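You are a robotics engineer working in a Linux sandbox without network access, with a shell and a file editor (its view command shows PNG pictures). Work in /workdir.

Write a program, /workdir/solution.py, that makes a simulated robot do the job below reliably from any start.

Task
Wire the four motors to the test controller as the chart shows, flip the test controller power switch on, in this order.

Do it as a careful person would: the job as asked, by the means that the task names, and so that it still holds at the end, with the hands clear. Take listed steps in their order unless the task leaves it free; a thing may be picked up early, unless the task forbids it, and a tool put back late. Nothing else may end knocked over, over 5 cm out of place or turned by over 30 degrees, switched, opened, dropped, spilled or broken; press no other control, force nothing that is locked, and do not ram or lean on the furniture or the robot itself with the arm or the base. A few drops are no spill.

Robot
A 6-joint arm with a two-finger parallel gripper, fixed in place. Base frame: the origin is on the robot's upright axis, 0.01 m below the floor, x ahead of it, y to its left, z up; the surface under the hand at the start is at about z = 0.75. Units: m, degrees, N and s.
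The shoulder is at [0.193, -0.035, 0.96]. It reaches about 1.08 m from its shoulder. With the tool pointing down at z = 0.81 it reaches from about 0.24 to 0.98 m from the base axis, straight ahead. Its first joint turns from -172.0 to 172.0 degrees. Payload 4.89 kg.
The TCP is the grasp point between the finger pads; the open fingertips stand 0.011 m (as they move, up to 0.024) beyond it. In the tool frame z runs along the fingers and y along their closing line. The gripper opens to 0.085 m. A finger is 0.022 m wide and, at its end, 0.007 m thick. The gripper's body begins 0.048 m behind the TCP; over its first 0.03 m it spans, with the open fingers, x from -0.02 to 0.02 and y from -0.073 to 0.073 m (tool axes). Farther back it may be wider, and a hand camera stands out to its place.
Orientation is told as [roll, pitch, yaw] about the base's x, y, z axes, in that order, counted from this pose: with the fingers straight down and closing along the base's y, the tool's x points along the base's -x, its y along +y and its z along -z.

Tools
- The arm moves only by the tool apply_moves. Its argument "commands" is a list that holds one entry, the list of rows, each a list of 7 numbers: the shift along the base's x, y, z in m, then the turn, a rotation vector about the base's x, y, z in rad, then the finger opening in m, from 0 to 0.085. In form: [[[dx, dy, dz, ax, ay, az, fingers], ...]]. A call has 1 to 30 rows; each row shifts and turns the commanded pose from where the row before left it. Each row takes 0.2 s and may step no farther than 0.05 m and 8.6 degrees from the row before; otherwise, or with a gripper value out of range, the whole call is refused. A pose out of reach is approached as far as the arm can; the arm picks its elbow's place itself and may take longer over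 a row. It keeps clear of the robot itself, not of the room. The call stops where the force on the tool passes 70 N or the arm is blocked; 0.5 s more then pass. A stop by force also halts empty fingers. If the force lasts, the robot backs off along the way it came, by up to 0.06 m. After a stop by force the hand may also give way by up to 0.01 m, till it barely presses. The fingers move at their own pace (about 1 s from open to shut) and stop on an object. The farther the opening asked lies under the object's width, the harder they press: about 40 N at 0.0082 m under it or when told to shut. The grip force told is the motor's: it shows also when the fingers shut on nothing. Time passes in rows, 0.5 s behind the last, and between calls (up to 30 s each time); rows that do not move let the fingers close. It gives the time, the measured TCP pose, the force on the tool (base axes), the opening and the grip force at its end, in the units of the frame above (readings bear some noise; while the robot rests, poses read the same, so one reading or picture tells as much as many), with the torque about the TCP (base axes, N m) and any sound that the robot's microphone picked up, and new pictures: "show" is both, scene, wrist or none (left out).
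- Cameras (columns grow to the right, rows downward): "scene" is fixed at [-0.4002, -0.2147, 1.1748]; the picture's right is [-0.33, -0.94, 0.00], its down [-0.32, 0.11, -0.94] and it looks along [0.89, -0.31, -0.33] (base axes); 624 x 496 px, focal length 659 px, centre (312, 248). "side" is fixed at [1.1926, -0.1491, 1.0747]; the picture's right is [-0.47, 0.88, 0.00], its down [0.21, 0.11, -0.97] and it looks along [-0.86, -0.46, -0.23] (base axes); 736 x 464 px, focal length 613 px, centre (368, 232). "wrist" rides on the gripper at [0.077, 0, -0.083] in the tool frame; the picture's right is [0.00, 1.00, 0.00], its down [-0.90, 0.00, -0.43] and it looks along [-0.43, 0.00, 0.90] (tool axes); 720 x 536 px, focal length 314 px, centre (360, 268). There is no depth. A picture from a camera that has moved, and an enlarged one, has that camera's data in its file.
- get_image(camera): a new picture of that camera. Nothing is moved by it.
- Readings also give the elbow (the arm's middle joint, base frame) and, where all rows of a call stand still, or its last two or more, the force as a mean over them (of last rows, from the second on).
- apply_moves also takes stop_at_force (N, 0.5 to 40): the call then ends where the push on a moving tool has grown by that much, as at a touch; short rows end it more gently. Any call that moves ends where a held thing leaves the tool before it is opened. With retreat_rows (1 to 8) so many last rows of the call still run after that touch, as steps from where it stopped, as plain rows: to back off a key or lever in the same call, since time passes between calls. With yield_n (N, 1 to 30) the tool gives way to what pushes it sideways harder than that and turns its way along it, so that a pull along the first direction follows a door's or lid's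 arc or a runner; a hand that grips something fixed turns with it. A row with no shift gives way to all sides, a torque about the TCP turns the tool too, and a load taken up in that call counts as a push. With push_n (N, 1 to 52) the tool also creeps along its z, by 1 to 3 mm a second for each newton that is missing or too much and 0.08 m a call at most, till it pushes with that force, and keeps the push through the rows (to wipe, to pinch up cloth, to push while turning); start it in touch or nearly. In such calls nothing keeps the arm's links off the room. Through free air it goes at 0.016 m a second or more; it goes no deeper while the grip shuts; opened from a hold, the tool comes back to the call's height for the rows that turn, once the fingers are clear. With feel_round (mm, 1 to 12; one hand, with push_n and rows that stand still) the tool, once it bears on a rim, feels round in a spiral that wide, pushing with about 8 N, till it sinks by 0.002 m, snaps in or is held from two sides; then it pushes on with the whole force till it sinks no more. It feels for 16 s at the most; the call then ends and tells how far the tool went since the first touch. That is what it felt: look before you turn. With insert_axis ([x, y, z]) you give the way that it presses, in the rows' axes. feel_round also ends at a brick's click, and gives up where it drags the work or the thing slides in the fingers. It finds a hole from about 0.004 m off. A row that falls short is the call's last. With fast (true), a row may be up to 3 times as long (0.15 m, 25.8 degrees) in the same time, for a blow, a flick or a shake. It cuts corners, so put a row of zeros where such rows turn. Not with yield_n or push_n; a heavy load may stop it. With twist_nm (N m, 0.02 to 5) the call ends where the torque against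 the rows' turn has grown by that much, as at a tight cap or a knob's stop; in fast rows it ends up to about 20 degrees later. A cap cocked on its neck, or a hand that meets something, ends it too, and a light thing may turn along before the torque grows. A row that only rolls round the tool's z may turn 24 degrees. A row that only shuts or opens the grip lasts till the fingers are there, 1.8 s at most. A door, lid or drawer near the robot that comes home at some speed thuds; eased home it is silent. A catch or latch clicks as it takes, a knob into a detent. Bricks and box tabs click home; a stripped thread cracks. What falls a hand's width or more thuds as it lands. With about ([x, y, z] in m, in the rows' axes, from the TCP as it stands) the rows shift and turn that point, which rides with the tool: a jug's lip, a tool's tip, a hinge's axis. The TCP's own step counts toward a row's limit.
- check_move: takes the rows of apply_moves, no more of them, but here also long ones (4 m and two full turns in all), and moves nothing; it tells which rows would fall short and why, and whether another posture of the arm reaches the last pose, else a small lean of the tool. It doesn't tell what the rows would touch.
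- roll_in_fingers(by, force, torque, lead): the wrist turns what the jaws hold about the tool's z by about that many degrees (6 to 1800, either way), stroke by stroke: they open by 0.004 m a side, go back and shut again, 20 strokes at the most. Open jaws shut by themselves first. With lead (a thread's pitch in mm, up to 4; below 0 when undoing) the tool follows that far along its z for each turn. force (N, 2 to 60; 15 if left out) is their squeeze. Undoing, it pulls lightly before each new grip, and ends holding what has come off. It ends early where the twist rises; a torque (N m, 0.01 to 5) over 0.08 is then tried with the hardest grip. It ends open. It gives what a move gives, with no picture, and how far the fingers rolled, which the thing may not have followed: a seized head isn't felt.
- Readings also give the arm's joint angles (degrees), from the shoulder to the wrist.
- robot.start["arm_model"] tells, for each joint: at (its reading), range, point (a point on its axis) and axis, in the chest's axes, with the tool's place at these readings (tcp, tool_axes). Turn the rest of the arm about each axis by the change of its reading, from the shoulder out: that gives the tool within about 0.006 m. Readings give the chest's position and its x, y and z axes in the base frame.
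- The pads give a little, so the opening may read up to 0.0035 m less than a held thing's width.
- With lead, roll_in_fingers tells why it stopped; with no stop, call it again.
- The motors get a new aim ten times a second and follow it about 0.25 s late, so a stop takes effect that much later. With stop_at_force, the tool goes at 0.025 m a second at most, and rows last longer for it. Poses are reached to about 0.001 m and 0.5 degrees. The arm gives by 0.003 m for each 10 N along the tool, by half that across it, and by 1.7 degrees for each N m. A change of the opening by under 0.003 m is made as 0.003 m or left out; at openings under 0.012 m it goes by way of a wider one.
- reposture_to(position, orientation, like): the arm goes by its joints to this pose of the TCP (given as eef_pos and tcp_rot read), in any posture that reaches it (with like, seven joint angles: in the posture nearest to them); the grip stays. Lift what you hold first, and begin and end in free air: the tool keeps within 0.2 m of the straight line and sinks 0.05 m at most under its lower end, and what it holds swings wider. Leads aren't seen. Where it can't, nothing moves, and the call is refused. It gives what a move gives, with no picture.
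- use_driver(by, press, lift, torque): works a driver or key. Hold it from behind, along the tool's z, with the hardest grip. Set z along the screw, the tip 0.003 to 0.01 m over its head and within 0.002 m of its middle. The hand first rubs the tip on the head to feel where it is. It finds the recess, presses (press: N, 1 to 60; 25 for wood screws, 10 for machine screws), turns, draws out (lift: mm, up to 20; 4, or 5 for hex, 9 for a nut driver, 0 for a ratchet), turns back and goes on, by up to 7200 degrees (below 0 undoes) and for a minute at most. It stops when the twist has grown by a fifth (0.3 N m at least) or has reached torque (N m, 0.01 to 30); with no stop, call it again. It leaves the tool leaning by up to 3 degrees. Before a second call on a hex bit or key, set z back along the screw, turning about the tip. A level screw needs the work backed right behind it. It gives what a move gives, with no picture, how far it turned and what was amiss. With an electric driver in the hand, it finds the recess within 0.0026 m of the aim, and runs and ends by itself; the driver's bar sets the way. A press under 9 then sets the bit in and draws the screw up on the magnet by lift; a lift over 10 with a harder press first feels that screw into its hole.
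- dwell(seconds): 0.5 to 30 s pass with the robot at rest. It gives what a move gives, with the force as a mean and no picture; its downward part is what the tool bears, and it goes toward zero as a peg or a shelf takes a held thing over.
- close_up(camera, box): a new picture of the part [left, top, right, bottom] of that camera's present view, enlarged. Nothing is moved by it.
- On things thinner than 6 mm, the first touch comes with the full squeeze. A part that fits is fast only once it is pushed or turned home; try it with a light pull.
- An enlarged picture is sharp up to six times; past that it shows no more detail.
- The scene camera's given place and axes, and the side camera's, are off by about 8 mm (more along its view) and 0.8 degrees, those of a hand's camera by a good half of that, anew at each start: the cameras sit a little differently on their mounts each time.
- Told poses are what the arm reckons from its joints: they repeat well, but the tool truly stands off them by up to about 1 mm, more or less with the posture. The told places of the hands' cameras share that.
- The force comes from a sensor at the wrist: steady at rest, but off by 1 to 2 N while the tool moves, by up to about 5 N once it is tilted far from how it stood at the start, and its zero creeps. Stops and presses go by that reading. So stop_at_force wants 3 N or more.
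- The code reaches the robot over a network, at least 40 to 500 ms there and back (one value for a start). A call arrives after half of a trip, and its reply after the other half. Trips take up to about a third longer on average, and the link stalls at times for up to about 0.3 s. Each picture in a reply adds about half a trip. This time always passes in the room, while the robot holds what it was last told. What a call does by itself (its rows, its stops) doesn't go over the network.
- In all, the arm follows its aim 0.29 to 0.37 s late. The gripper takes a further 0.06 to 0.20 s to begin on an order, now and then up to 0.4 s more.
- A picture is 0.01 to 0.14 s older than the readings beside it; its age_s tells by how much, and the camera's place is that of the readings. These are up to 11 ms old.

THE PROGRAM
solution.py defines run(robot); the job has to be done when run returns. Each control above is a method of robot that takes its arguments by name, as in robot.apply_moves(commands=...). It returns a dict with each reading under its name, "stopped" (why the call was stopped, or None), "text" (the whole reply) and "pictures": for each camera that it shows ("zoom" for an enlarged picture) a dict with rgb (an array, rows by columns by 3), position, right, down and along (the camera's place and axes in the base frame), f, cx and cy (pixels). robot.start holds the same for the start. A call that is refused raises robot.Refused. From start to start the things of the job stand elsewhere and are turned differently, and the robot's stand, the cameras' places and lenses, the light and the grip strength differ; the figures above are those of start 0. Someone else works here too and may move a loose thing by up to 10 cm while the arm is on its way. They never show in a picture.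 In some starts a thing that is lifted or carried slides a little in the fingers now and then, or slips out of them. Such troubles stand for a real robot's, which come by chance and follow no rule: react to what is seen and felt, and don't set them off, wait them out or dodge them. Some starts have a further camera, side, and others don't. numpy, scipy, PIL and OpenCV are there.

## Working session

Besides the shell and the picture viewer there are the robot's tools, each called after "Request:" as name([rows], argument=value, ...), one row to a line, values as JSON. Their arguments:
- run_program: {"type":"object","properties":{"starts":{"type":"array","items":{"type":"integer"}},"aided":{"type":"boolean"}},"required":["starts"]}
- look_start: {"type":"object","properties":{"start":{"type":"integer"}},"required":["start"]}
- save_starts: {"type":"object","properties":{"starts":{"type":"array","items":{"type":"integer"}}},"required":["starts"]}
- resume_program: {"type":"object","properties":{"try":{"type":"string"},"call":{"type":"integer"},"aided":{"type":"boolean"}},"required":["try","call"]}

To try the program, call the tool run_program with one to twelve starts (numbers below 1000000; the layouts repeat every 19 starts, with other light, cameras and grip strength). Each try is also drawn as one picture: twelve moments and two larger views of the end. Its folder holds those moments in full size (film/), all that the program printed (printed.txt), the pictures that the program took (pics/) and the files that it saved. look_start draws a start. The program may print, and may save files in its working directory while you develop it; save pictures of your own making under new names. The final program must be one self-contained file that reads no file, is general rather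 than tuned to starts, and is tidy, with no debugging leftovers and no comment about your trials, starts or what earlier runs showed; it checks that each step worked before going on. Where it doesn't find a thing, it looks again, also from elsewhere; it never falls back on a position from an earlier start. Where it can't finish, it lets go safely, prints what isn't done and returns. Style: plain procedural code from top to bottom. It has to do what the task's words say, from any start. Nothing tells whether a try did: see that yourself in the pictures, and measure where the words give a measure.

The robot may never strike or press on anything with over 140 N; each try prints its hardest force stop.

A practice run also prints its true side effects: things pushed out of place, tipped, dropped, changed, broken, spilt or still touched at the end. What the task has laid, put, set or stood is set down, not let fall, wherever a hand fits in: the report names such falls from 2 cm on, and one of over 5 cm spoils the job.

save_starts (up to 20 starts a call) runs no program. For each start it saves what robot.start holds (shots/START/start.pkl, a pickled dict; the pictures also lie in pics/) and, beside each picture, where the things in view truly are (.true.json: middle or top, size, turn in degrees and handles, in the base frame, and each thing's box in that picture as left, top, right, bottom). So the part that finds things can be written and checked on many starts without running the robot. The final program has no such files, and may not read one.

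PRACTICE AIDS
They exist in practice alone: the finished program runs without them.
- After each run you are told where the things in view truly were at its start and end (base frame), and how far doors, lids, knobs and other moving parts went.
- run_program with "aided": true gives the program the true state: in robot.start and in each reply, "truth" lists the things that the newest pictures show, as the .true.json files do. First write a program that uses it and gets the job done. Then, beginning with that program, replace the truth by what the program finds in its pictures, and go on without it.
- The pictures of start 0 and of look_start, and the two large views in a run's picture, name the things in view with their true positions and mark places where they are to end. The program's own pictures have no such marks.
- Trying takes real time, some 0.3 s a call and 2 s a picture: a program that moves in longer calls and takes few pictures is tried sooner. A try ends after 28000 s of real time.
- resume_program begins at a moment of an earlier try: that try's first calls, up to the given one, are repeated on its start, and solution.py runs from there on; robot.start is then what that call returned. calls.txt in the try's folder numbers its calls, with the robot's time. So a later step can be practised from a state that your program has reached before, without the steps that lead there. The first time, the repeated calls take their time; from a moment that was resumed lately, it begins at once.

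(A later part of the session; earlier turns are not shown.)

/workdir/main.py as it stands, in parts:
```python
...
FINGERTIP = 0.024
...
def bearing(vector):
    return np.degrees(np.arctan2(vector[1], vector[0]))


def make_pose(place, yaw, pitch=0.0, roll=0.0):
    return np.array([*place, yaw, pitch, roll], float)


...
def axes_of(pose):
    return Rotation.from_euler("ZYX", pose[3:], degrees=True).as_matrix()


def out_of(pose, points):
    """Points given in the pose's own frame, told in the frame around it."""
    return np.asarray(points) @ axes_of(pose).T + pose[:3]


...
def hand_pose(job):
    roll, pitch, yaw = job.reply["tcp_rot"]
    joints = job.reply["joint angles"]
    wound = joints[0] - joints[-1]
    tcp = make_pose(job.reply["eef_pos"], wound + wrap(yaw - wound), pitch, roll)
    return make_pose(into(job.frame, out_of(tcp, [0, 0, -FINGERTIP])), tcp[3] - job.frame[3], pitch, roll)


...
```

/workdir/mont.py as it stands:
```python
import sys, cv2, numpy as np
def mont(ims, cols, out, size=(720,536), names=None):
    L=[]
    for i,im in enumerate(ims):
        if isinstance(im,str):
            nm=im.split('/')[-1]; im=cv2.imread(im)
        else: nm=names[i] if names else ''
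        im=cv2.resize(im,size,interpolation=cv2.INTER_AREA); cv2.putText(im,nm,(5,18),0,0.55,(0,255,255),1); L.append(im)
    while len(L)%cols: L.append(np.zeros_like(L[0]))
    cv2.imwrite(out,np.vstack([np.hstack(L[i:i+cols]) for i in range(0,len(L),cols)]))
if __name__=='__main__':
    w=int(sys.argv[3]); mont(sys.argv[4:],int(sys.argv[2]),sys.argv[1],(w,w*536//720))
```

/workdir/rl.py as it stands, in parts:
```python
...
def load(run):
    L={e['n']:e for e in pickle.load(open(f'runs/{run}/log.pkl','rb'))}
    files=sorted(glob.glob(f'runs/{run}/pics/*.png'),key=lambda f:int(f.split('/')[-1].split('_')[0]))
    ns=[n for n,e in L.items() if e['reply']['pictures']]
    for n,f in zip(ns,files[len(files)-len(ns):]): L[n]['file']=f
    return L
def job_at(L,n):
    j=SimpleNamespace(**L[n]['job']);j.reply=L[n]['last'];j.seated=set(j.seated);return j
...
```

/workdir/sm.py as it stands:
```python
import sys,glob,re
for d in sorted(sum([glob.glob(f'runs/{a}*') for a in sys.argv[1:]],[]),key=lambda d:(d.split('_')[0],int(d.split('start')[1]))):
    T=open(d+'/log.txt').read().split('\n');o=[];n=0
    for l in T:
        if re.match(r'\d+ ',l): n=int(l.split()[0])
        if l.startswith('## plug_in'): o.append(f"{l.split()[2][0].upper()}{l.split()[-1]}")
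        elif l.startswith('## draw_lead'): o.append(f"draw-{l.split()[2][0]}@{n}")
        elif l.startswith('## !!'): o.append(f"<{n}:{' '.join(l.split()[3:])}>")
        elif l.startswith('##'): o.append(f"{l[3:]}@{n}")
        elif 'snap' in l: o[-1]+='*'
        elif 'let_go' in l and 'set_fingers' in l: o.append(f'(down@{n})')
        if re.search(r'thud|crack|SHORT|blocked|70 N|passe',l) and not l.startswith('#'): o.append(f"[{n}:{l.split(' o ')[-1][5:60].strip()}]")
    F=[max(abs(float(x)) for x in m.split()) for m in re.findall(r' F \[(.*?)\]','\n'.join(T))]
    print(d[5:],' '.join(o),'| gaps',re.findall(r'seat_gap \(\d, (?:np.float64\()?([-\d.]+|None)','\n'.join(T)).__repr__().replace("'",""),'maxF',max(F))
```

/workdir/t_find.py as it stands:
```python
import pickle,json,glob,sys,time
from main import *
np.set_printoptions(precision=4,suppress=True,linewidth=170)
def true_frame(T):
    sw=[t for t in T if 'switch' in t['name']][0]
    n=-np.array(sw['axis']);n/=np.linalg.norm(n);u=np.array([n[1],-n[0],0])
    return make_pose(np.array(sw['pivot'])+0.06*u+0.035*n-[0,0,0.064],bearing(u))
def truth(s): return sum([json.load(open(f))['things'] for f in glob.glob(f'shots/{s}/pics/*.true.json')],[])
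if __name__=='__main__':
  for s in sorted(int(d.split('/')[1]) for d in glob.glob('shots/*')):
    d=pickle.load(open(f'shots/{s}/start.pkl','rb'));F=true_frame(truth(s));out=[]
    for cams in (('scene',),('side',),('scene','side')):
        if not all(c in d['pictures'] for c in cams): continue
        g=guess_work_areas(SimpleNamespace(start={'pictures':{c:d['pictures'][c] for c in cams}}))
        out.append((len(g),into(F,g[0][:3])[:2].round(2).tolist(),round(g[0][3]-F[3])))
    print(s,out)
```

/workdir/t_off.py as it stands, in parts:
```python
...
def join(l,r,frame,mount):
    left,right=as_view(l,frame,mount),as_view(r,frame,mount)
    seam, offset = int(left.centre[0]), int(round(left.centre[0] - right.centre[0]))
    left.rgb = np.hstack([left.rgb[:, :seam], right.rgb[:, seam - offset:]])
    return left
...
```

```bash
cd /workdir; python3 sm.py 010; S='s/stopped in row \([0-9]*\): the force on the tool changed.*/GUARD@\1/'; echo; tail -22 runs/010_start5/log.txt | head -0; grep -v 'check: short' runs/010_start5/log.txt | tail -8 | cut -c1-170; echo; tail -12 runs/010_start2/log.txt | cut -c1-150; python3 - <<'E'
from rl import *
L=load('010_start5')
for n,e in L.items():
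    if e['name']=='check_move' and 'short' in e['reply']['text'] and n>45: print(n,e['last']['joint angles'],np.round(e['kw']['commands'][0],3)[:,:3].tolist(),e['reply']['text'][:300]); 
    if n>61: break
E
```

```text
010_start0 R6* R5* B0* B3 <112:the lead caught on something> (down@114) draw-b@119 B3* Y1* Y2* G7* G4* | gaps [-0.2, 0.0, -0.4, -0.5, -0.2, 0.9, 0.2, -0.3] maxF 22.9
010_start1 B0* B3* Y1* Y2* R6* R5* G7* G4* | gaps [-0.3, -0.2, -0.1, -0.3, -0.3, -0.3, -0.4, -0.5] maxF 20.2
010_start2 draw-r@37 R6* R5* B0* draw-b@120 B3* G7* G4* Y1* Y2* | gaps [-0.6, -0.3, -0.3, -0.6, -0.6, -0.4, -0.2] maxF 22.2
010_start3 R6 (down@48) draw-r@53 R6* R5* B0* draw-b@136 B3* Y1* Y2* G7* G4* | gaps [-0.4, 0.1, -0.3, -0.6, -0.5, -0.5, -0.3, -0.6] maxF 21.8
010_start4 draw-b@37 B0* B3* R6* R5 <134:the lead caught on something> (down@136) [139:stopped in row 3: the force on the tool passed its limi] draw-r@143 R5* draw-g@182 G7 [219:SHORT] [237:SHORT] [241:SHORT] <247:a socket can't be looked at> G4* Y1* Y2* press_again (3, np.float64(0.0022548612029798434))@329 | gaps [0.5, -0.1, -0.2, 2.3, -0.2, -0.4, 0.1] maxF 31.0
010_start5 B0* [55:SHORT] [56:SHORT] [57:SHORT] [58:SHORT] [59:SHORT] [60:SHORT] [61:SHORT] [62:SHORT] [63:SHORT] [64:SHORT] [65:SHORT] [66:SHORT] [67:SHORT] [68:SHORT] [69:SHORT] [70:SHORT] [71:SHORT] [72:SHORT] [73:SHORT] [74:SHORT] [75:SHORT] [76:SHORT] [77:SHORT] [78:SHORT] [79:SHORT] [80:SHORT] | gaps [] maxF 24.1

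73 t72.7 travel<survey 1 [-269.1 23.2 108.9 | -89.7 -15.7 -0.1] F [ 0.5  0.2 -0.5] o 27.9   SHORT
74 t73.6 travel<survey 1 [-269.1 23.2 108.9 | -89.7 -15.7 -0.1] F [ 0.5  0.1 -0.1] o 27.9   SHORT
75 t74.5 travel<survey 1 [-269.1 23.2 108.9 | -89.7 -15.7 -0.1] F [ 0.5  0.3 -0.2] o 27.9   SHORT
76 t75.4 travel<survey 1 [-269.1 23.2 108.9 | -89.7 -15.7 -0.1] F [ 0.6  0.3 -0.3] o 27.9   SHORT
77 t76.3 travel<survey 1 [-269.1 23.2 108.9 | -89.7 -15.7 -0.1] F [0.9 0.1 0. ] o 27.9   SHORT
78 t77.2 travel<survey 1 [-269.1 23.2 108.9 | -89.7 -15.7 -0.1] F [ 0.4  0.4 -0.1] o 27.9   SHORT
79 t78.1 travel<survey 1 [-269.1 23.2 108.9 | -89.7 -15.7 -0.1] F [ 0.5  0.3 -0.4] o 27.9   SHORT
80 t79.0 travel 1 [-269.1 23.2 108.9 | -89.7 -15.7 -0.1] F [ 0.5  0.1 -0.4] o 27.9   SHORT

264 t406.9 travel<check_seats 3 [81.0 0.3 114.9 | -89.9 -6.0 0.0] F [-0.6 -0.3  0.4] o 85.1   
265 close_view<check_seats close_up
   == seat_gap (5, np.float64(-0.4))
267 t408.9 travel<check_seats 4 [189.6 0.7 114.8 | -89.9 -5.9 -0.1] F [-0.5 -0.5  0.5] o 85.1   
268 close_view<check_seats close_up
   == seat_gap (6, np.float64(-0.2))
269 find_route<travel<check_seats check: short
270 find_route<travel<check_seats check: short
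271 find_route<travel<check_seats check: short
272 find_route<travel<check_seats check: short
273 find_route<travel<check_seats check: short
275 t413.1 travel 10 [-0.3 159.6 334.6 | -90.2 -0.1 0.3] F [ 0.6 -0.3  0.3] o 85.1   
```

```bash
cd /workdir && cat > lg.sh <<'E'
#!/bin/sh
awk -v a=$2 -v b=$3 '/^[0-9]+ /{n=$1} n>=a && n<=b' /workdir/runs/$1/log.txt | grep -v 'close_up$' | sed 's/stopped in row \([0-9]*\): the force on the tool changed.*/GUARD@\1/; s/<plug_in//; s/  */ /g' | cut -c1-${4:-250}
E
chmod +x lg.sh; ./lg.sh 010_start4 125 141; echo; ./lg.sh 010_start4 198 246 | grep -v 'check: short'; echo; ./lg.sh 010_start0 104 116
```

```text
 == find_leads red [6] [-178.4 84.6 7.0 | 199.8]; green [] [311.0 231.8 7.0 | 3.3] [-116.7 139.0 7.0 | 203.2]; blue [0, 3] ; yellow [] [134.3 267.5 7.0 | -10.7] [-293.4 181.9 7.0 | 186.8]
## plug_in red [-178.4 84.6 7.0 | 199.8 0.0 0.0] -> 5
127 t167.9 travel<pick_plug 10 [-176.9 85.6 115.1 | -160.4 -6.0 0.0] F [ 0.9 -0.3 0. ] o 28.3 
128 t169.6 travel<pick_plug 5 [-176.4 85.0 50.1 | -160.3 -6.0 0.0] F [ 0.1 -0.3 0.1] o 28.3 
130 t171.0 pick_plug 2 [-175.9 85.6 27.6 | -160.3 -6.0 0.0] F [ 0.2 -0.1 -0.2] o 28.3 
131 t172.9 pick_plug 6 [-176.9 86.1 4.6 | -160.3 -6.0 0.0] F [ 0.6 -0.3 0.1] o 28.3 
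132 t174.4 set_fingers<pick_plug 2 [-176.9 86.1 4.7 | -160.3 -6.0 0.0] F [ 0.6 -0.1 0.2] o 17.9 
134 t184.2 carry 13 [-5.3 101.8 36.0 | -112.8 -5.6 -0.2] F [-2.6 -3.4 -1. ] o 17.9 GUARD@11
## !! plug_in the lead caught on something
135 t186.8 let_go 11 [-5.3 102.4 14.8 | -113.3 -5.2 -0.2] F [-0.8 -0.1 -0.2] o 17.9 GUARD@10
136 t188.3 set_fingers<let_go 2 [-5.5 102.6 15.7 | -113.4 -5.3 -0.2] F [-1.9 -1.9 -0.2] o 27.7 
137 t190.1 travel<survey 5 [-13.1 96.3 103.2 | -114.3 -6.6 -1.6] F [-14.6 -23.8 -28.7] o 26.3 
139 t191.3 travel<survey 7 [-17.8 101.9 129.5 | -111.8 -7.4 -2.5] F [ 0.3 -0.2 1.6] o 29.7 stopped in row 3: the force on the tool passed its limit at 108 N (the readings are from after the stop); the commanded pose is now the measured one 
141 t193.7 travel<survey 8 [140.0 119.8 329.2 | -89.2 0.7 0.2] F [ 0.5 -0.1 -0.3] o 85.1 

 == find_leads red [5, 6] ; green [] [14.9 188.0 7.0 | 208.1] [430.1 231.8 7.0 | -26.4]; blue [0, 3] ; yellow [] [135.1 270.2 7.0 | -8.7] [-293.4 182.2 7.0 | 186.0]
## plug_in green [430.1 231.8 7.0 | -26.4 0.0 0.0] -> 7
201 t279.2 travel<pick_plug 13 [428.0 233.2 114.5 | -26.4 -16.1 0.0] F [-1.2 -0.2 -0.1] o 27.7 
202 t280.9 travel<pick_plug 5 [428.4 232.5 50.2 | -26.5 -16.2 0.0] F [-0.5 -0.3 0.7] o 27.7 
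204 t282.3 pick_plug 2 [428.3 232.6 27.1 | -26.5 -16.2 0.0] F [-0.8 0.2 0.6] o 27.7 
205 t284.2 pick_plug 6 [428.2 233.4 4.9 | -26.5 -16.2 0.0] F [-1. -0.2 0. ] o 27.7 
206 t285.8 set_fingers<pick_plug 2 [428.1 233.3 5.2 | -26.5 -15.7 -0.1] F [-0.4 -0.2 0.9] o 17.9 
208 t295.8 carry 12 [269.8 109.6 36.2 | -90.1 -14.7 0.0] F [0.2 0.1 0.1] o 17.9 
 == held_plug [2.0 0.9 1.5 | 0.5 15.5 0.0] expected [2.3 0.0 1.9 | 0.0 14.7 0.0]
210 t299.9 insert 5 [268.2 39.0 32.1 | -90.0 -15.1 -0.2] F [-0.4 -0.2 0. ] o 17.9 
 == held_plug [1.9 0.7 1.7 | 0.3 15.7 0.0] expected [2.0 0.9 1.5 | 0.5 15.5 0.0]
 == socket_mouth [ 0.1 0. -0.3]
212 t301.5 insert 3 [269.1 28.0 31.9 | -90.0 -15.7 0.1] F [-0.2 -0.1 -0.4] o 17.9 
213 t303.4 insert 6 [270.1 23.9 32.3 | -89.9 -15.1 -0.1] F [-3.5 14.7 2.9] o 17.9 
 == tip_depth 0.5
214 t304.7 insert 3 [269.6 30.3 31.1 | -90.0 -15.7 0.1] F [-0.2 -0.6 -0.5] o 17.9 
215 t306.0 insert 2 [270.1 38.4 31.9 | -90.1 -15.7 0.1] F [-0.3 -0.6 -0.3] o 17.9 
 == held_plug [1.8 0.6 1.3 | 0.1 13.7 0.0] expected [1.9 0.7 1.7 | 0.3 15.7 0.0]
 == socket_mouth [ 0.1 0. -0.5]
217 t307.6 insert 3 [269.2 28.2 33.3 | -89.9 -13.6 -0.4] F [-0.9 0.2 -0.4] o 17.9 
218 t309.5 insert 6 [269.6 23.5 33.3 | -89.9 -13.2 0.0] F [-3.2 13.3 2. ] o 17.9 
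 == tip_depth 1.0
219 t310.8 press_home<insert 6 [269.3 21.5 33.0 | -89.8 -13.1 0.3] F [-0.2 12.6 1.3] o 17.9 SHORT
220 t311.7 press_home<insert 1 [269.3 21.5 33.0 | -89.8 -13.1 0.3] F [-0. 12.3 0.9] o 17.9 
 == held_plug [2.1 0.7 1.2 | -0.0 13.4 0.0] expected [1.8 0.6 1.3 | 0.1 13.7 0.0]
 == tip_depth 3.2
 == tip_depth 2.9
222 t313.4 insert 3 [268.6 25.6 33.8 | -90.2 -14.3 0.2] F [-0.4 -0.5 -0.3] o 17.9 
223 t314.8 insert 2 [268.9 39.1 32.4 | -90.1 -14.1 -0.3] F [-0.7 -0.2 -0.1] o 17.9 
 == held_plug [2.1 0.8 0.9 | 0.1 14.1 0.0] expected [1.8 0.6 1.3 | 0.1 13.7 0.0]
 == socket_mouth [ 0.2 0. -0.3]
225 t316.5 insert 3 [269.1 29.3 30.5 | -90.1 -14.1 -0.3] F [-0.7 -0. -0.2] o 17.9 
226 t318.4 insert 6 [269.2 24.9 30.6 | -89.7 -13.3 0.0] F [-2. 14. 0.9] o 17.9 
 == tip_depth -0.0
227 t319.8 insert 3 [269.5 31.3 30.3 | -89.6 -14.1 0.1] F [-0.2 -0.7 -0.3] o 17.9 
228 t321.0 insert 2 [269.5 38.4 32.7 | -90.2 -14.0 0.1] F [-0.2 -0.6 -0.5] o 17.9 
 == held_plug [2.0 0.9 1.4 | 0.1 14.0 0.0] expected [2.1 0.8 0.9 | 0.1 14.1 0.0]
 == socket_mouth [0.3 0. 0. ]
230 t322.7 insert 3 [270.2 29.0 31.7 | -90.2 -14.0 0.1] F [-0.9 0.4 0.2] o 17.9 
231 t324.6 insert 6 [270.5 24.0 32.9 | -90.1 -13.4 -0.1] F [-5.6 15.6 3.8] o 17.9 
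 == tip_depth 0.6
232 t325.9 insert 3 [270.8 30.9 31.8 | -89.8 -14.0 0.0] F [-0.4 -0.4 -0.1] o 17.9 
233 t327.1 insert 2 [269.5 38.0 32.6 | -89.8 -14.0 0.0] F [-0.6 -0.8 0. ] o 17.9 
 == held_plug [2.0 0.7 1.4 | 0.0 14.0 0.0] expected [2.0 0.9 1.4 | 0.1 14.0 0.0]
 == socket_mouth [ 0.1 0. -0.1]
235 t328.8 insert 3 [267.8 28.7 31.7 | -89.8 -14.0 0.0] F [-0.8 0.2 -0.5] o 17.9 
236 t330.7 insert 6 [269.4 22.3 32.8 | -90.0 -13.8 0.0] F [0.8 8. 1.8] o 17.9 
 == tip_depth 2.2
237 t332.2 press_home<insert 6 [269.4 20.6 32.9 | -89.9 -13.6 0.1] F [ 2.2 15.4 2.5] o 17.9 SHORT
238 t333.1 press_home<insert 1 [269.4 20.7 32.9 | -89.9 -13.5 0.1] F [ 2. 15.1 2.5] o 17.9 
 == held_plug [2.5 0.4 0.8 | -0.0 13.3 0.0] expected [2.0 0.7 1.4 | 0.0 14.0 0.0]
 == tip_depth 4.5
 == tip_depth 3.9
240 t335.2 set_fingers<leave_socket<insert 2 [269.6 20.8 33.0 | -89.8 -13.5 0.1] F [-0.6 0. -0.1] o 28.0 
241 t337.1 leave_socket<insert 6 [264.9 22.9 105.8 | -89.8 -14.4 0.2] F [ 0.1 -0.5 -0.4] o 28.0 SHORT
242 t338.8 travel<check_seats<insert 1 [265.0 23.0 115.0 | -89.9 -14.5 0.6] F [-0.1 -0.4 -0.3] o 28.0 

105 t177.2 travel<pick_plug 15 [111.4 168.9 115.0 | 17.4 -5.9 -0.1] F [-0.1 -0.4 0. ] o 28.1 
106 t179.3 travel<pick_plug 5 [111.2 168.3 50.2 | 17.3 -6.0 -0.1] F [-0.1 -0.1 0.4] o 28.1 
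108 t181.3 pick_plug 2 [111.8 168.9 27.0 | 16.2 -6.0 -0.1] F [ 0.3 -0.2 0.1] o 28.1 
109 t183.5 pick_plug 6 [111.8 169.0 5.1 | 16.2 -6.0 -0.1] F [ 0.2 -0.4 0.3] o 28.1 
110 t185.6 set_fingers<pick_plug 2 [111.9 168.9 5.3 | 16.2 -6.0 -0.1] F [ 0.3 -0.5 0.6] o 18.0 
112 t193.6 carry 17 [-2.2 118.5 37.3 | -72.1 -5.1 0.2] F [ 0.4 -0.7 -0.4] o 18.0 GUARD@16
## !! plug_in the lead caught on something
113 t196.9 let_go 11 [-1.4 118.3 5.8 | -71.8 -5.3 0.3] F [ 2.7 -1.4 2.2] o 18.0 
114 t198.6 set_fingers<let_go 2 [-1.4 119.0 5.0 | -71.7 -5.5 0.3] F [ 2.5 -1.5 0.8] o 28.1 
115 t200.7 travel<survey 5 [2.5 116.0 110.3 | -71.8 -5.8 1.0] F [ 14.3 -12.8 -12.6] o 27.2 
```

```bash
cd /workdir && python3 rl.py 010_start4 0 200
```

```text
(no output)
```

View /workdir/tmp/m.png

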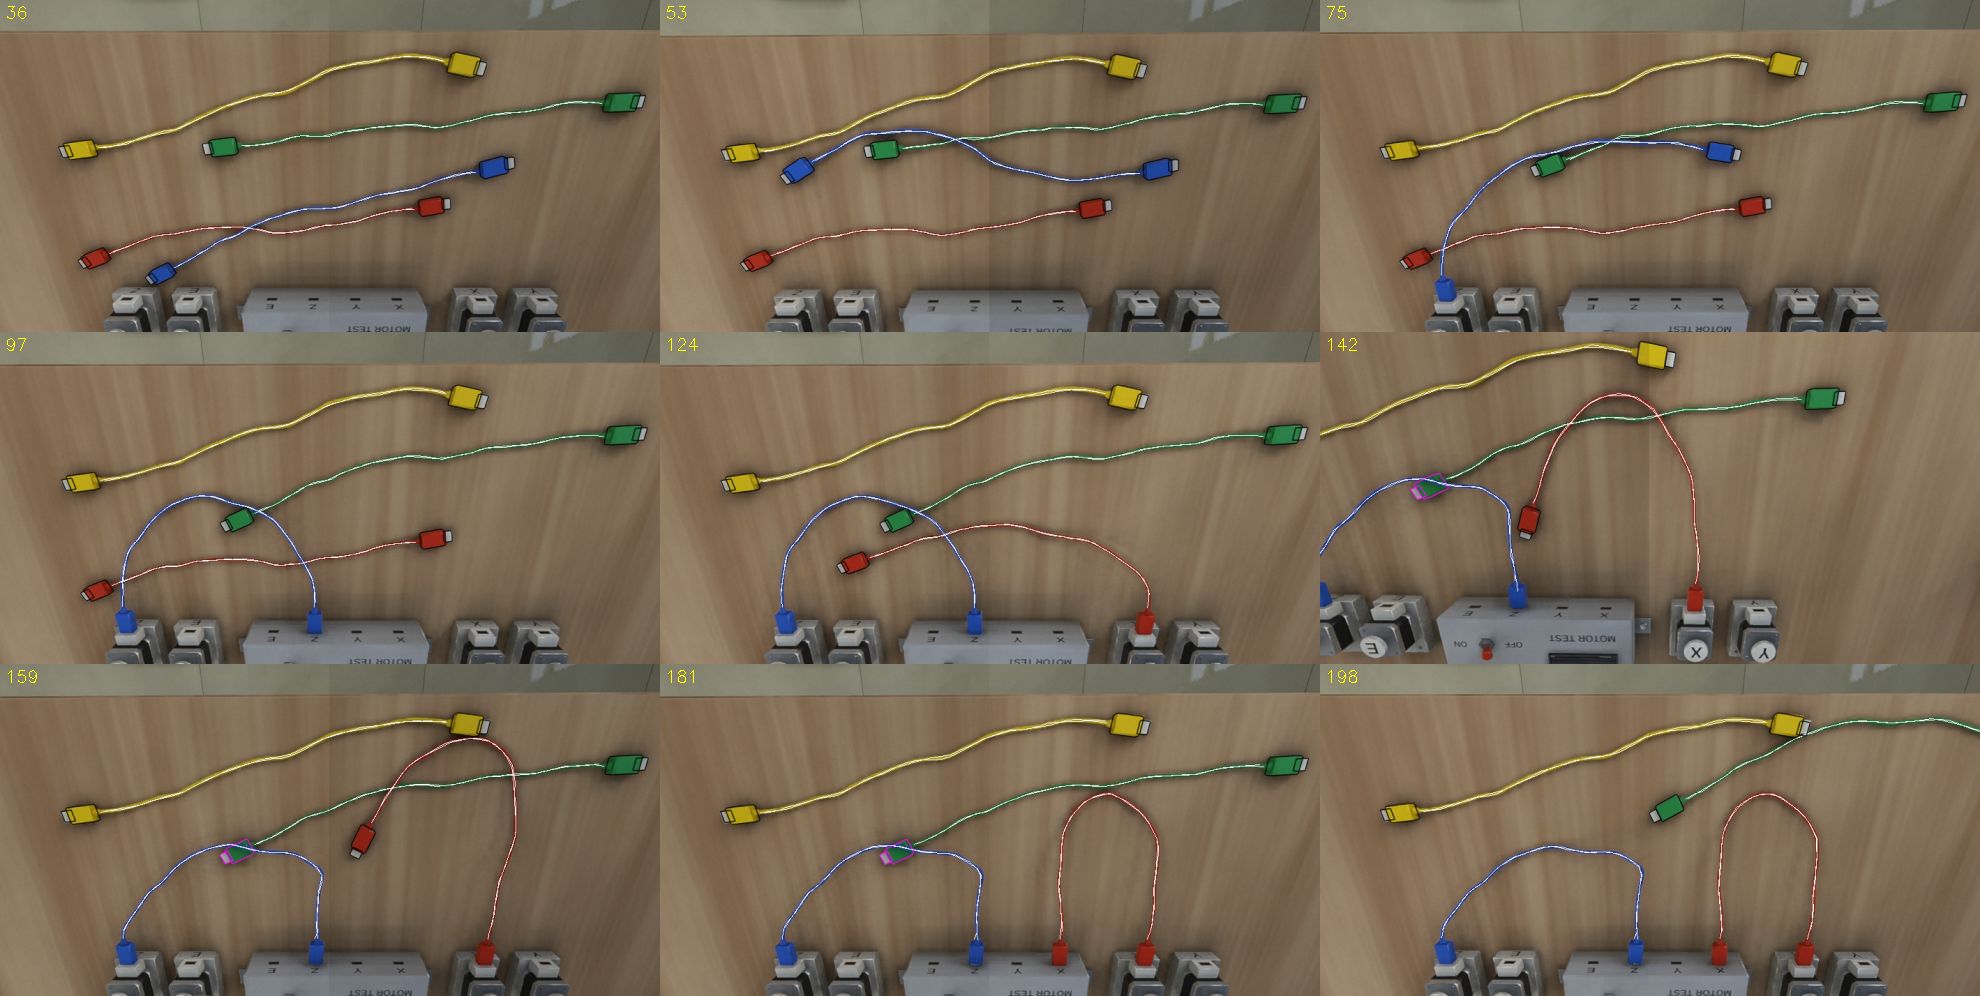

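```bash
cd /workdir && cat > peek.py <<'E'
import numpy as np
def run(robot):
    p=np.array(robot.start['eef_pos'])
    for c in ('scene','side'):
        try: P=robot.get_image(camera=c)['pictures'][c]
        except Exception: continue
        d=p-P['position'];z=d@P['along'];u=P['cx']+P['f']*(d@P['right'])/z;v=P['cy']+P['f']*(d@P['down'])/z
        h,w=P['rgb'].shape[:2];r=0.11*P['f']/z;s=r*h/w
        u=np.clip(u,r,w-r);v=np.clip(v+s/3,s,h-s)
        robot.close_up(camera=c,box=[int(u-r),int(v-s),int(u+r),int(v+s)])
    robot.close_up(camera='wrist',box=[180,180,540,450])
E
cp peek.py solution.py
```

```text
(no output)
```

Request:
resume_program(try="010_start4", call=137)

```text
start 4: the program ran to its end; ended at 191 s after 5 calls; force stops 0; side effects: none; picture: runs/011_start4/film.png
truly, at the start (base frame, m): red lead middle [0.407, -0.611, 0.746]; red plug middle [0.626, -0.561, 0.751], turned -75.0 degrees; red plug middle [0.192, -0.669, 0.751], turned 116.0 degrees; green lead middle [0.587, -0.471, 0.746]; green plug middle [0.809, -0.431, 0.751], turned -84.0 degrees; green plug middle [0.366, -0.514, 0.751], turned 100.0 degrees; blue lead middle [0.478, -0.585, 0.747]; blue plug middle [0.689, -0.509, 0.751], turned -71.0 degrees; blue plug middle [0.277, -0.685, 0.751], turned 122.0 degrees; yellow lead middle [0.414, -0.459, 0.746]; yellow plug middle [0.63, -0.41, 0.751], turned -95.0 degrees; yellow plug middle [0.201, -0.53, 0.751], turned 103.0 degrees; test controller power switch middle [0.463, -0.727, 0.826], turned to -22.0 degrees (shut -22.0, open 22.0)
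truly, at the end (base frame, m): red lead middle [0.614, -0.517, 0.755]; red plug middle [0.701, -0.663, 0.778], turned -176.0 degrees; red plug middle [0.493, -0.591, 0.751], turned 164.0 degrees; green lead middle [0.589, -0.478, 0.746]; green plug middle [0.809, -0.431, 0.751], turned -83.0 degrees; green plug middle [0.381, -0.56, 0.751], turned 118.0 degrees; blue lead middle [0.402, -0.615, 0.818]; blue plug middle [0.486, -0.678, 0.78], turned 179.0 degrees; blue plug middle [0.243, -0.7, 0.778], turned -176.0 degrees; yellow lead middle [0.414, -0.459, 0.746]; yellow plug middle [0.63, -0.41, 0.751], turned -95.0 degrees; yellow plug middle [0.201, -0.53, 0.751], turned 103.0 degrees; test controller power switch middle [0.463, -0.727, 0.826], turned to -22.0 degrees (shut -22.0, open 22.0); wiring chart middle [0.52, -0.905, 0.856], turned -172.0 degrees
truly, parts that move: test controller power switch turns from -22 (shut) to 22 (open) degrees: -22 at the start, -22 to -22 on the way, -22 at the end
```

Request:
resume_program(try="010_start0", call=112)

```text
start 0: the program ran to its end; ended at 196 s after 5 calls; force stops 0; side effects: mt lead z a is still touched; mt lead x is still touched; picture: runs/012_start0/film.png
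truly, at the start (base frame, m): red lead middle [0.364, -0.605, 0.753]; red plug middle [0.586, -0.631, 0.757], turned -97.0 degrees; red plug middle [0.143, -0.566, 0.757], turned 86.0 degrees; green lead middle [0.499, -0.447, 0.754]; green plug middle [0.722, -0.421, 0.757], turned -84.0 degrees; green plug middle [0.277, -0.485, 0.757], turned 102.0 degrees; blue lead middle [0.479, -0.564, 0.753]; blue plug middle [0.701, -0.525, 0.757], turned -80.0 degrees; blue plug middle [0.265, -0.63, 0.757], turned 116.0 degrees; yellow lead middle [0.353, -0.458, 0.753]; yellow plug middle [0.573, -0.465, 0.757], turned -78.0 degrees; yellow plug middle [0.131, -0.442, 0.757], turned 92.0 degrees; test controller power switch middle [0.387, -0.722, 0.832], turned to -22.0 degrees (shut -22.0, open 22.0)
truly, at the end (base frame, m): red lead middle [0.502, -0.583, 0.784]; red plug middle [0.626, -0.66, 0.784], turned -175.0 degrees; red plug middle [0.516, -0.667, 0.784], turned -172.0 degrees; green lead middle [0.498, -0.447, 0.754]; green plug middle [0.722, -0.421, 0.757], turned -84.0 degrees; green plug middle [0.277, -0.485, 0.757], turned 102.0 degrees; blue lead middle [0.273, -0.54, 0.766]; blue plug middle [0.429, -0.571, 0.788], turned -157.0 degrees; blue plug middle [0.167, -0.694, 0.784], turned -176.0 degrees; yellow lead middle [0.354, -0.455, 0.753]; yellow plug middle [0.577, -0.465, 0.757], turned -87.0 degrees; yellow plug middle [0.13, -0.442, 0.757], turned 93.0 degrees; test controller power switch middle [0.387, -0.722, 0.832], turned to -22.0 degrees (shut -22.0, open 22.0); wiring chart middle [0.561, -0.885, 0.863], turned -178.0 degrees
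truly, parts that move: test controller power switch turns from -22 (shut) to 22 (open) degrees: -22 at the start, -22 to -22 on the way, -22 at the end
```

```bash
cd /workdir && python3 mont.py tmp/m.png 3 620 runs/011*/pics/*zoom.png runs/012*/pics/*zoom.png
```

```text
(no output)
```

View /workdir/tmp/m.png

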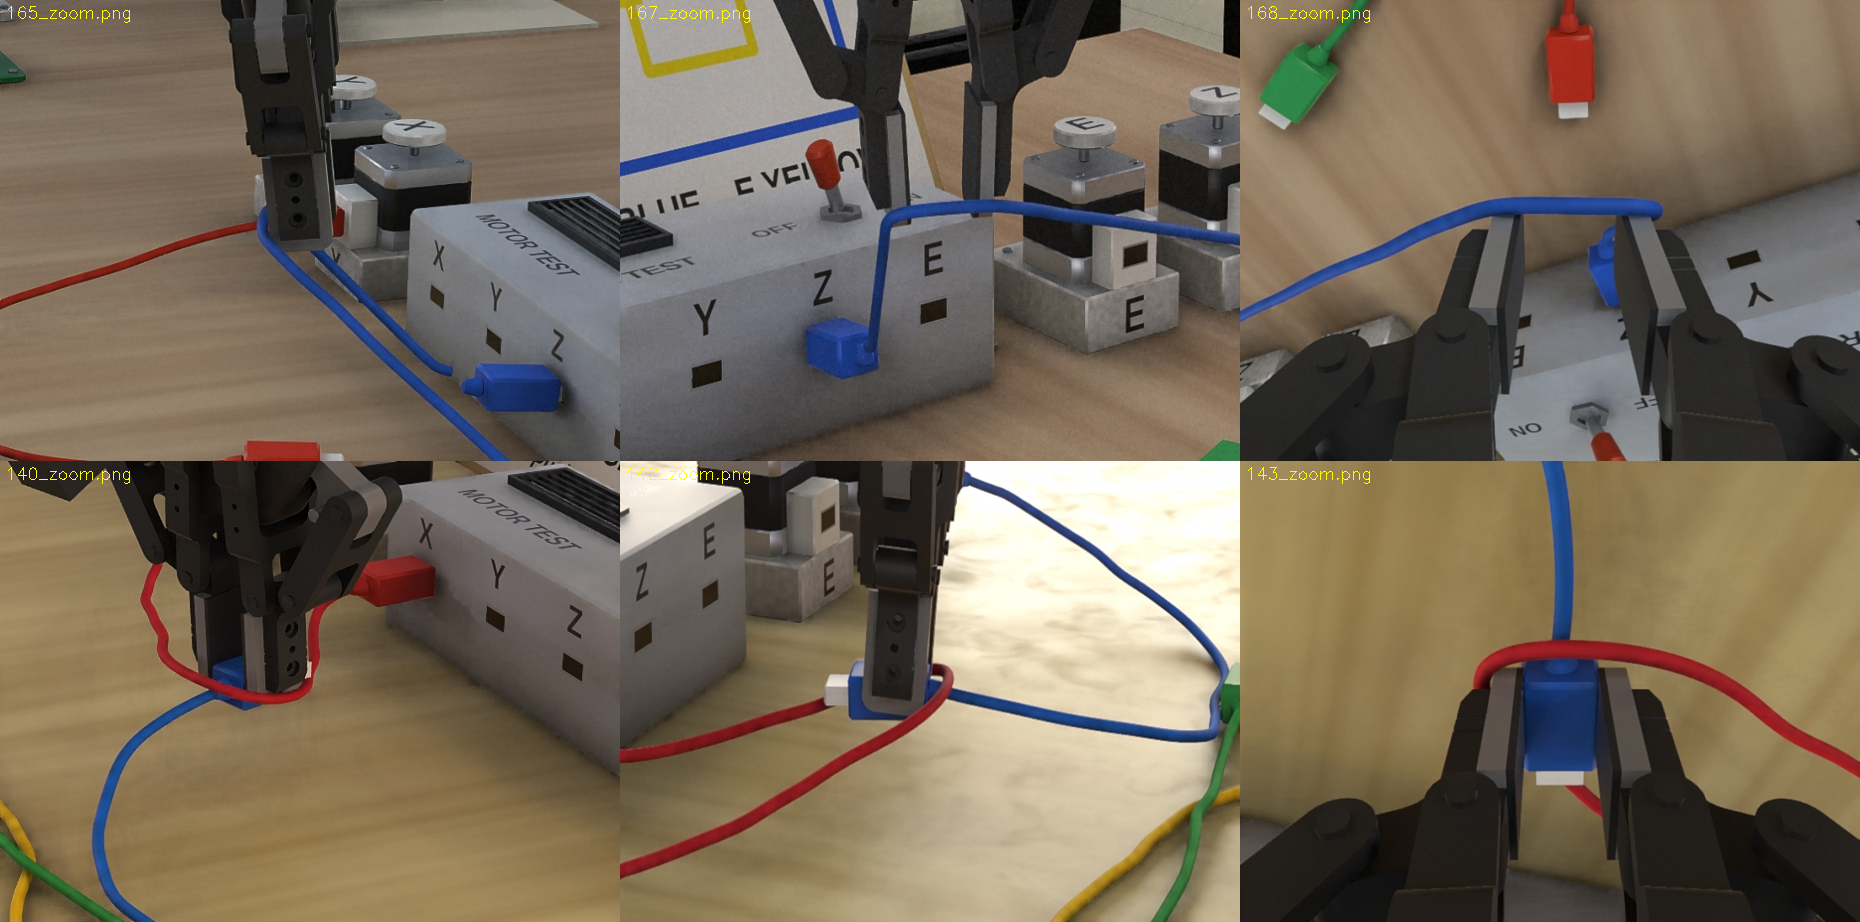

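```bash
cd /workdir && cat > ins.py <<'E'
import sys,glob,re,numpy as np
np.set_printoptions(precision=1,suppress=True,linewidth=200)
num=lambda s:np.array([float(x) for x in s.replace('|',' ').split()])
A=[]
for d in sorted(sum([glob.glob(f'runs/{a}*') for a in sys.argv[2:]],[])):
    T=open(d+'/log.txt').read().split('\n')
    for i,l in enumerate(T):
        if l.startswith('## plug_in'): tag=l.split()[2][0]+l.split()[-1]
        if 'socket_mouth' in l:
            held=num(re.findall(r'\[(.*?)\]',T[i-1])[0]);m=num(re.findall(r'\[(.*?)\]',l)[0])
            k=next((k for k in range(i,i+6) if 'tip_depth' in T[k]),None)
            if k is None: continue
            h,F=[num(x) for x in re.findall(r'\[(.*?)\]',T[k-1])[:2]];dep=float(T[k].split()[-1])
            ph=[];j=k+1
            while 'press_home' in T[j] and ' F ' in T[j]: ph.append(T[j]);j+=1
            F2=num(re.findall(r'\[(.*?)\]',ph[-1])[1]) if ph else np.zeros(3)
            row=[*held[:5],m[0],m[2],*F,dep,F2[0],F2[2]];A.append(row)
            if dep<float(sys.argv[1]) or len(ph)!=2: print(d[5:],T[k-1].split()[0],tag,np.array(row),len(ph)-1,'snap' in ' '.join(ph))
A=np.array(A);print('hx hy hz hyaw hpitch mx mz Fx Fy Fz depth F2x F2z',len(A))
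for f in (np.mean,np.std,np.min,np.max): print(f(A,axis=0))
E
python3 ins.py 1.8 010; python3 - <<'E'
from rl import *
def parts(job,pose):
    wrist = out_of(job.frame, out_of(pose, [0, 0, FINGERTIP + 0.242])) - [0.06, 0.0, 0.96]
    radius = np.hypot(wrist[0], wrist[1])
    swing = bearing(wrist) - np.degrees(np.arcsin(0.1333 / radius))
    outward = np.array([np.cos(np.radians(swing)), np.sin(np.radians(swing)), 0.0])
    up = axes_of(job.frame) @ axes_of(pose)[:, 2]
    tilt = np.arctan2(up @ outward, up[2])
    ahead, above = wrist @ outward - 0.0997 * np.cos(tilt), wrist[2] + 0.0997 * np.sin(tilt)
    span = np.hypot(ahead, above)
    shoulder = 90 - np.degrees(np.arctan2(above, ahead) + np.arccos(min(1,(span ** 2 + 0.0268) / (0.85 * span))))
    return np.array([span,swing,shoulder,np.interp(shoulder, [5, 15, 27, 35, 42, 46], [-104, -106.5, -107, -110.5, -115, -125])])
for run,ns in (('010_start4',(212,219,237,241,242)),('010_start5',(53,55,56))):
    L=load(run)
    for n in ns:
        j=job_at(L,n);j.reply=L[n]['reply'];print(n,parts(j,hand_pose(j)),j.reply['joint angles'],[l for l in j.reply['text'].split('\n') if 'reach' in l])
from t_find import true_frame,truth
for s in range(19):
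    j=SimpleNamespace(frame=true_frame(truth(s)))
    a=[parts(j,make_pose([0.27,0.003,0.032],-90,p))[0] for p in (0,-6,-12,-18,-24,-30)]
    b=[parts(j,make_pose([-0.27,0.045,0.04],-90,p)) for p in (4,0,-6,-12)]
    if a[1]>0.79 or b[2][1]-b[2][3]<3: print(s,np.round(a,3),np.round([x[1]-x[3] for x in b],1))
E
```

```text
010_start0 194 y2 [ 1.4 -0.3  2.2  0.1  5.7  0.2 -0.6 -1.4 12.6  4.1  1.6  0.5  1.6] 1 True
010_start0 216 g7 [ 2.  -0.3  1.2  0.2  1.9  0.3  0.1 -2.8 12.2  2.2  1.5  0.3 -0.1] 1 True
010_start0 238 g4 [ 0.9 -0.2  2.6 -0.   3.   0.4  0.2 -1.9 13.6  4.6  1.5 -2.1  3.2] 1 True
010_start1 117 y2 [ 2.3  0.2  2.6  0.2  6.3  0.1 -0.3 -2.  12.9  5.6  1.4  0.   2. ] 1 True
010_start1 139 r6 [ 1.9  0.1  1.9  0.3  6.3 -0.1  0.  -1.5 12.4  3.6  1.6 -0.   1.7] 1 True
010_start2 173 g7 [ 2.9  0.5  2.   0.4  6.1  0.2  0.1 -3.4 12.6  2.2  1.6 -0.8  0.3] 1 True
010_start3 84 r6 [ 1.4  0.3  1.9  0.1  6.4  0.4  0.  -2.3 13.3  3.8  1.7 -0.1  3. ] 1 True
010_start3 211 y2 [ 2.6  0.4  2.5  0.5  6.1  0.3 -0.1 -1.4 11.2  2.5  1.6  0.1  3. ] 1 True
010_start4 112 r6 [ 2.2  0.4  0.9  0.3  2.5 -0.3 -0.3 -1.9 11.7  1.4  1.   0.   0. ] -1 False
010_start4 117 r6 [ 2.4  0.9  1.1  0.2  1.3 -0.1 -0.1 -1.7 10.9  1.3  1.5  0.3 -0.2] 1 True
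010_start4 213 g7 [ 1.9  0.7  1.7  0.3 15.7  0.1 -0.3 -3.5 14.7  2.9  0.5  0.   0. ] -1 False
010_start4 218 g7 [ 1.8  0.6  1.3  0.1 13.7  0.1 -0.5 -3.2 13.3  2.   1.  -0.   0.9] 1 False
010_start4 226 g7 [ 2.1  0.8  0.9  0.1 14.1  0.2 -0.3 -2.  14.   0.9 -0.   0.   0. ] -1 False
010_start4 231 g7 [ 2.   0.9  1.4  0.1 14.   0.3  0.  -5.6 15.6  3.8  0.6  0.   0. ] -1 False
010_start4 265 g4 [ 2.7  0.8  1.4 -0.1  3.3  0.3 -0.1 -1.2 10.4  3.7  1.6  1.7  2.5] 1 True
hx hy hz hyaw hpitch mx mz Fx Fy Fz depth F2x F2z 46
[ 2.2  0.4  2.1  0.   6.8  0.1 -0.2 -1.2 10.6  3.1  2.2  0.2  1.9]
[0.5 0.4 0.6 0.2 3.7 0.2 0.2 1.3 2.1 1.  0.8 0.9 1. ]
[ 0.9 -0.5  0.9 -0.3 -3.1 -0.4 -0.9 -5.6  5.6  0.9 -0.  -2.2 -0.2]
[ 3.8  1.   3.9  0.5 15.7  0.5  0.3  0.9 15.6  5.6  3.9  2.4  3.7]
212 [   0.8053  -46.9043   76.9707 -125.    ] [-46.9, 76.9, 0.0, 19.8, 109.2, 99.6, 37.4] []
219 [   0.817   -47.6597   84.8496 -125.    ] [-47.7, 85.0, 0.0, 2.0, 97.6, 97.7, 36.8] ['out of reach, approached as far as the arm can: row 3 (row 3: joint 3 at its end (1 is at the shoulder); short by 0.004 m and 0.0 degrees)']
237 [   0.8169  -47.5544   84.4926 -125.    ] [-47.6, 85.4, 0.0, 1.2, 97.5, 98.2, 36.9] ['out of reach, approached as far as the arm can: row 4 (row 4: joint 3 at its end (1 is at the shoulder); short by 0.003 m and 0.0 degrees)']
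241 [   0.8174  -47.5793   81.0179 -125.    ] [-47.6, 80.5, 0.0, 1.2, 93.2, 98.6, 36.7] ['out of reach, approached as far as the arm can: row 6 (row 6: joint 3 at its end (1 is at the shoulder); short by 0.008 m and 0.0 degrees)']
242 [   0.8173  -47.6391   80.4095 -125.    ] [-47.7, 79.2, 0.0, 2.5, 93.6, 98.3, 36.7] []
53 [   0.4552 -108.4135   33.0445 -109.6444] [-108.5, 33.0, 0.0, 112.5, 160.6, 85.4, -16.9] []
55 [   0.4604 -108.6118   23.7059 -106.8627] [-108.7, 23.7, 0.0, 111.6, 150.4, 85.4, -17.1] ["out of reach, approached as far as the arm can: row 6 (row 6: the arm would meet the robot's body; short by 0.006 m and 0.0 degrees)"]
56 [   0.4603 -108.6133   23.7143 -106.8631] [-108.7, 23.7, 0.0, 111.6, 150.4, 85.4, -17.1] ["out of reach, approached as far as the arm can: row 1 (row 1: the arm would meet the robot's body; short by 0.006 m and 0.0 degrees)"]
0 [0.818 0.796 0.775 0.756 0.739 0.724] [19.9 18.7 17.4 16.5]
2 [0.848 0.825 0.804 0.784 0.767 0.751] [16.2 13.5 11.9 10.7]
4 [0.876 0.855 0.835 0.817 0.801 0.787] [28.  27.  25.8 25. ]
5 [0.715 0.693 0.671 0.652 0.634 0.619] [ 2.9  1.9  0.5 -0.7]
7 [0.819 0.796 0.773 0.753 0.734 0.718] [23.6 19.  13.9 12.4]
8 [0.834 0.81  0.787 0.766 0.747 0.731] [29.1 28.5 22.4 18. ]
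9 [0.812 0.792 0.774 0.757 0.742 0.729] [20.9 20.4 19.8 19.5]
10 [0.808 0.784 0.761 0.74  0.721 0.705] [11.9  7.2  2.9  1.3]
11 [0.838 0.815 0.793 0.772 0.754 0.738] [28.4 23.7 18.3 16.9]
16 [0.733 0.711 0.69  0.671 0.654 0.639] [4.3 3.3 2.  0.9]
18 [0.735 0.711 0.689 0.669 0.651 0.635] [ 1.8  0.7 -0.8 -2. ]
```

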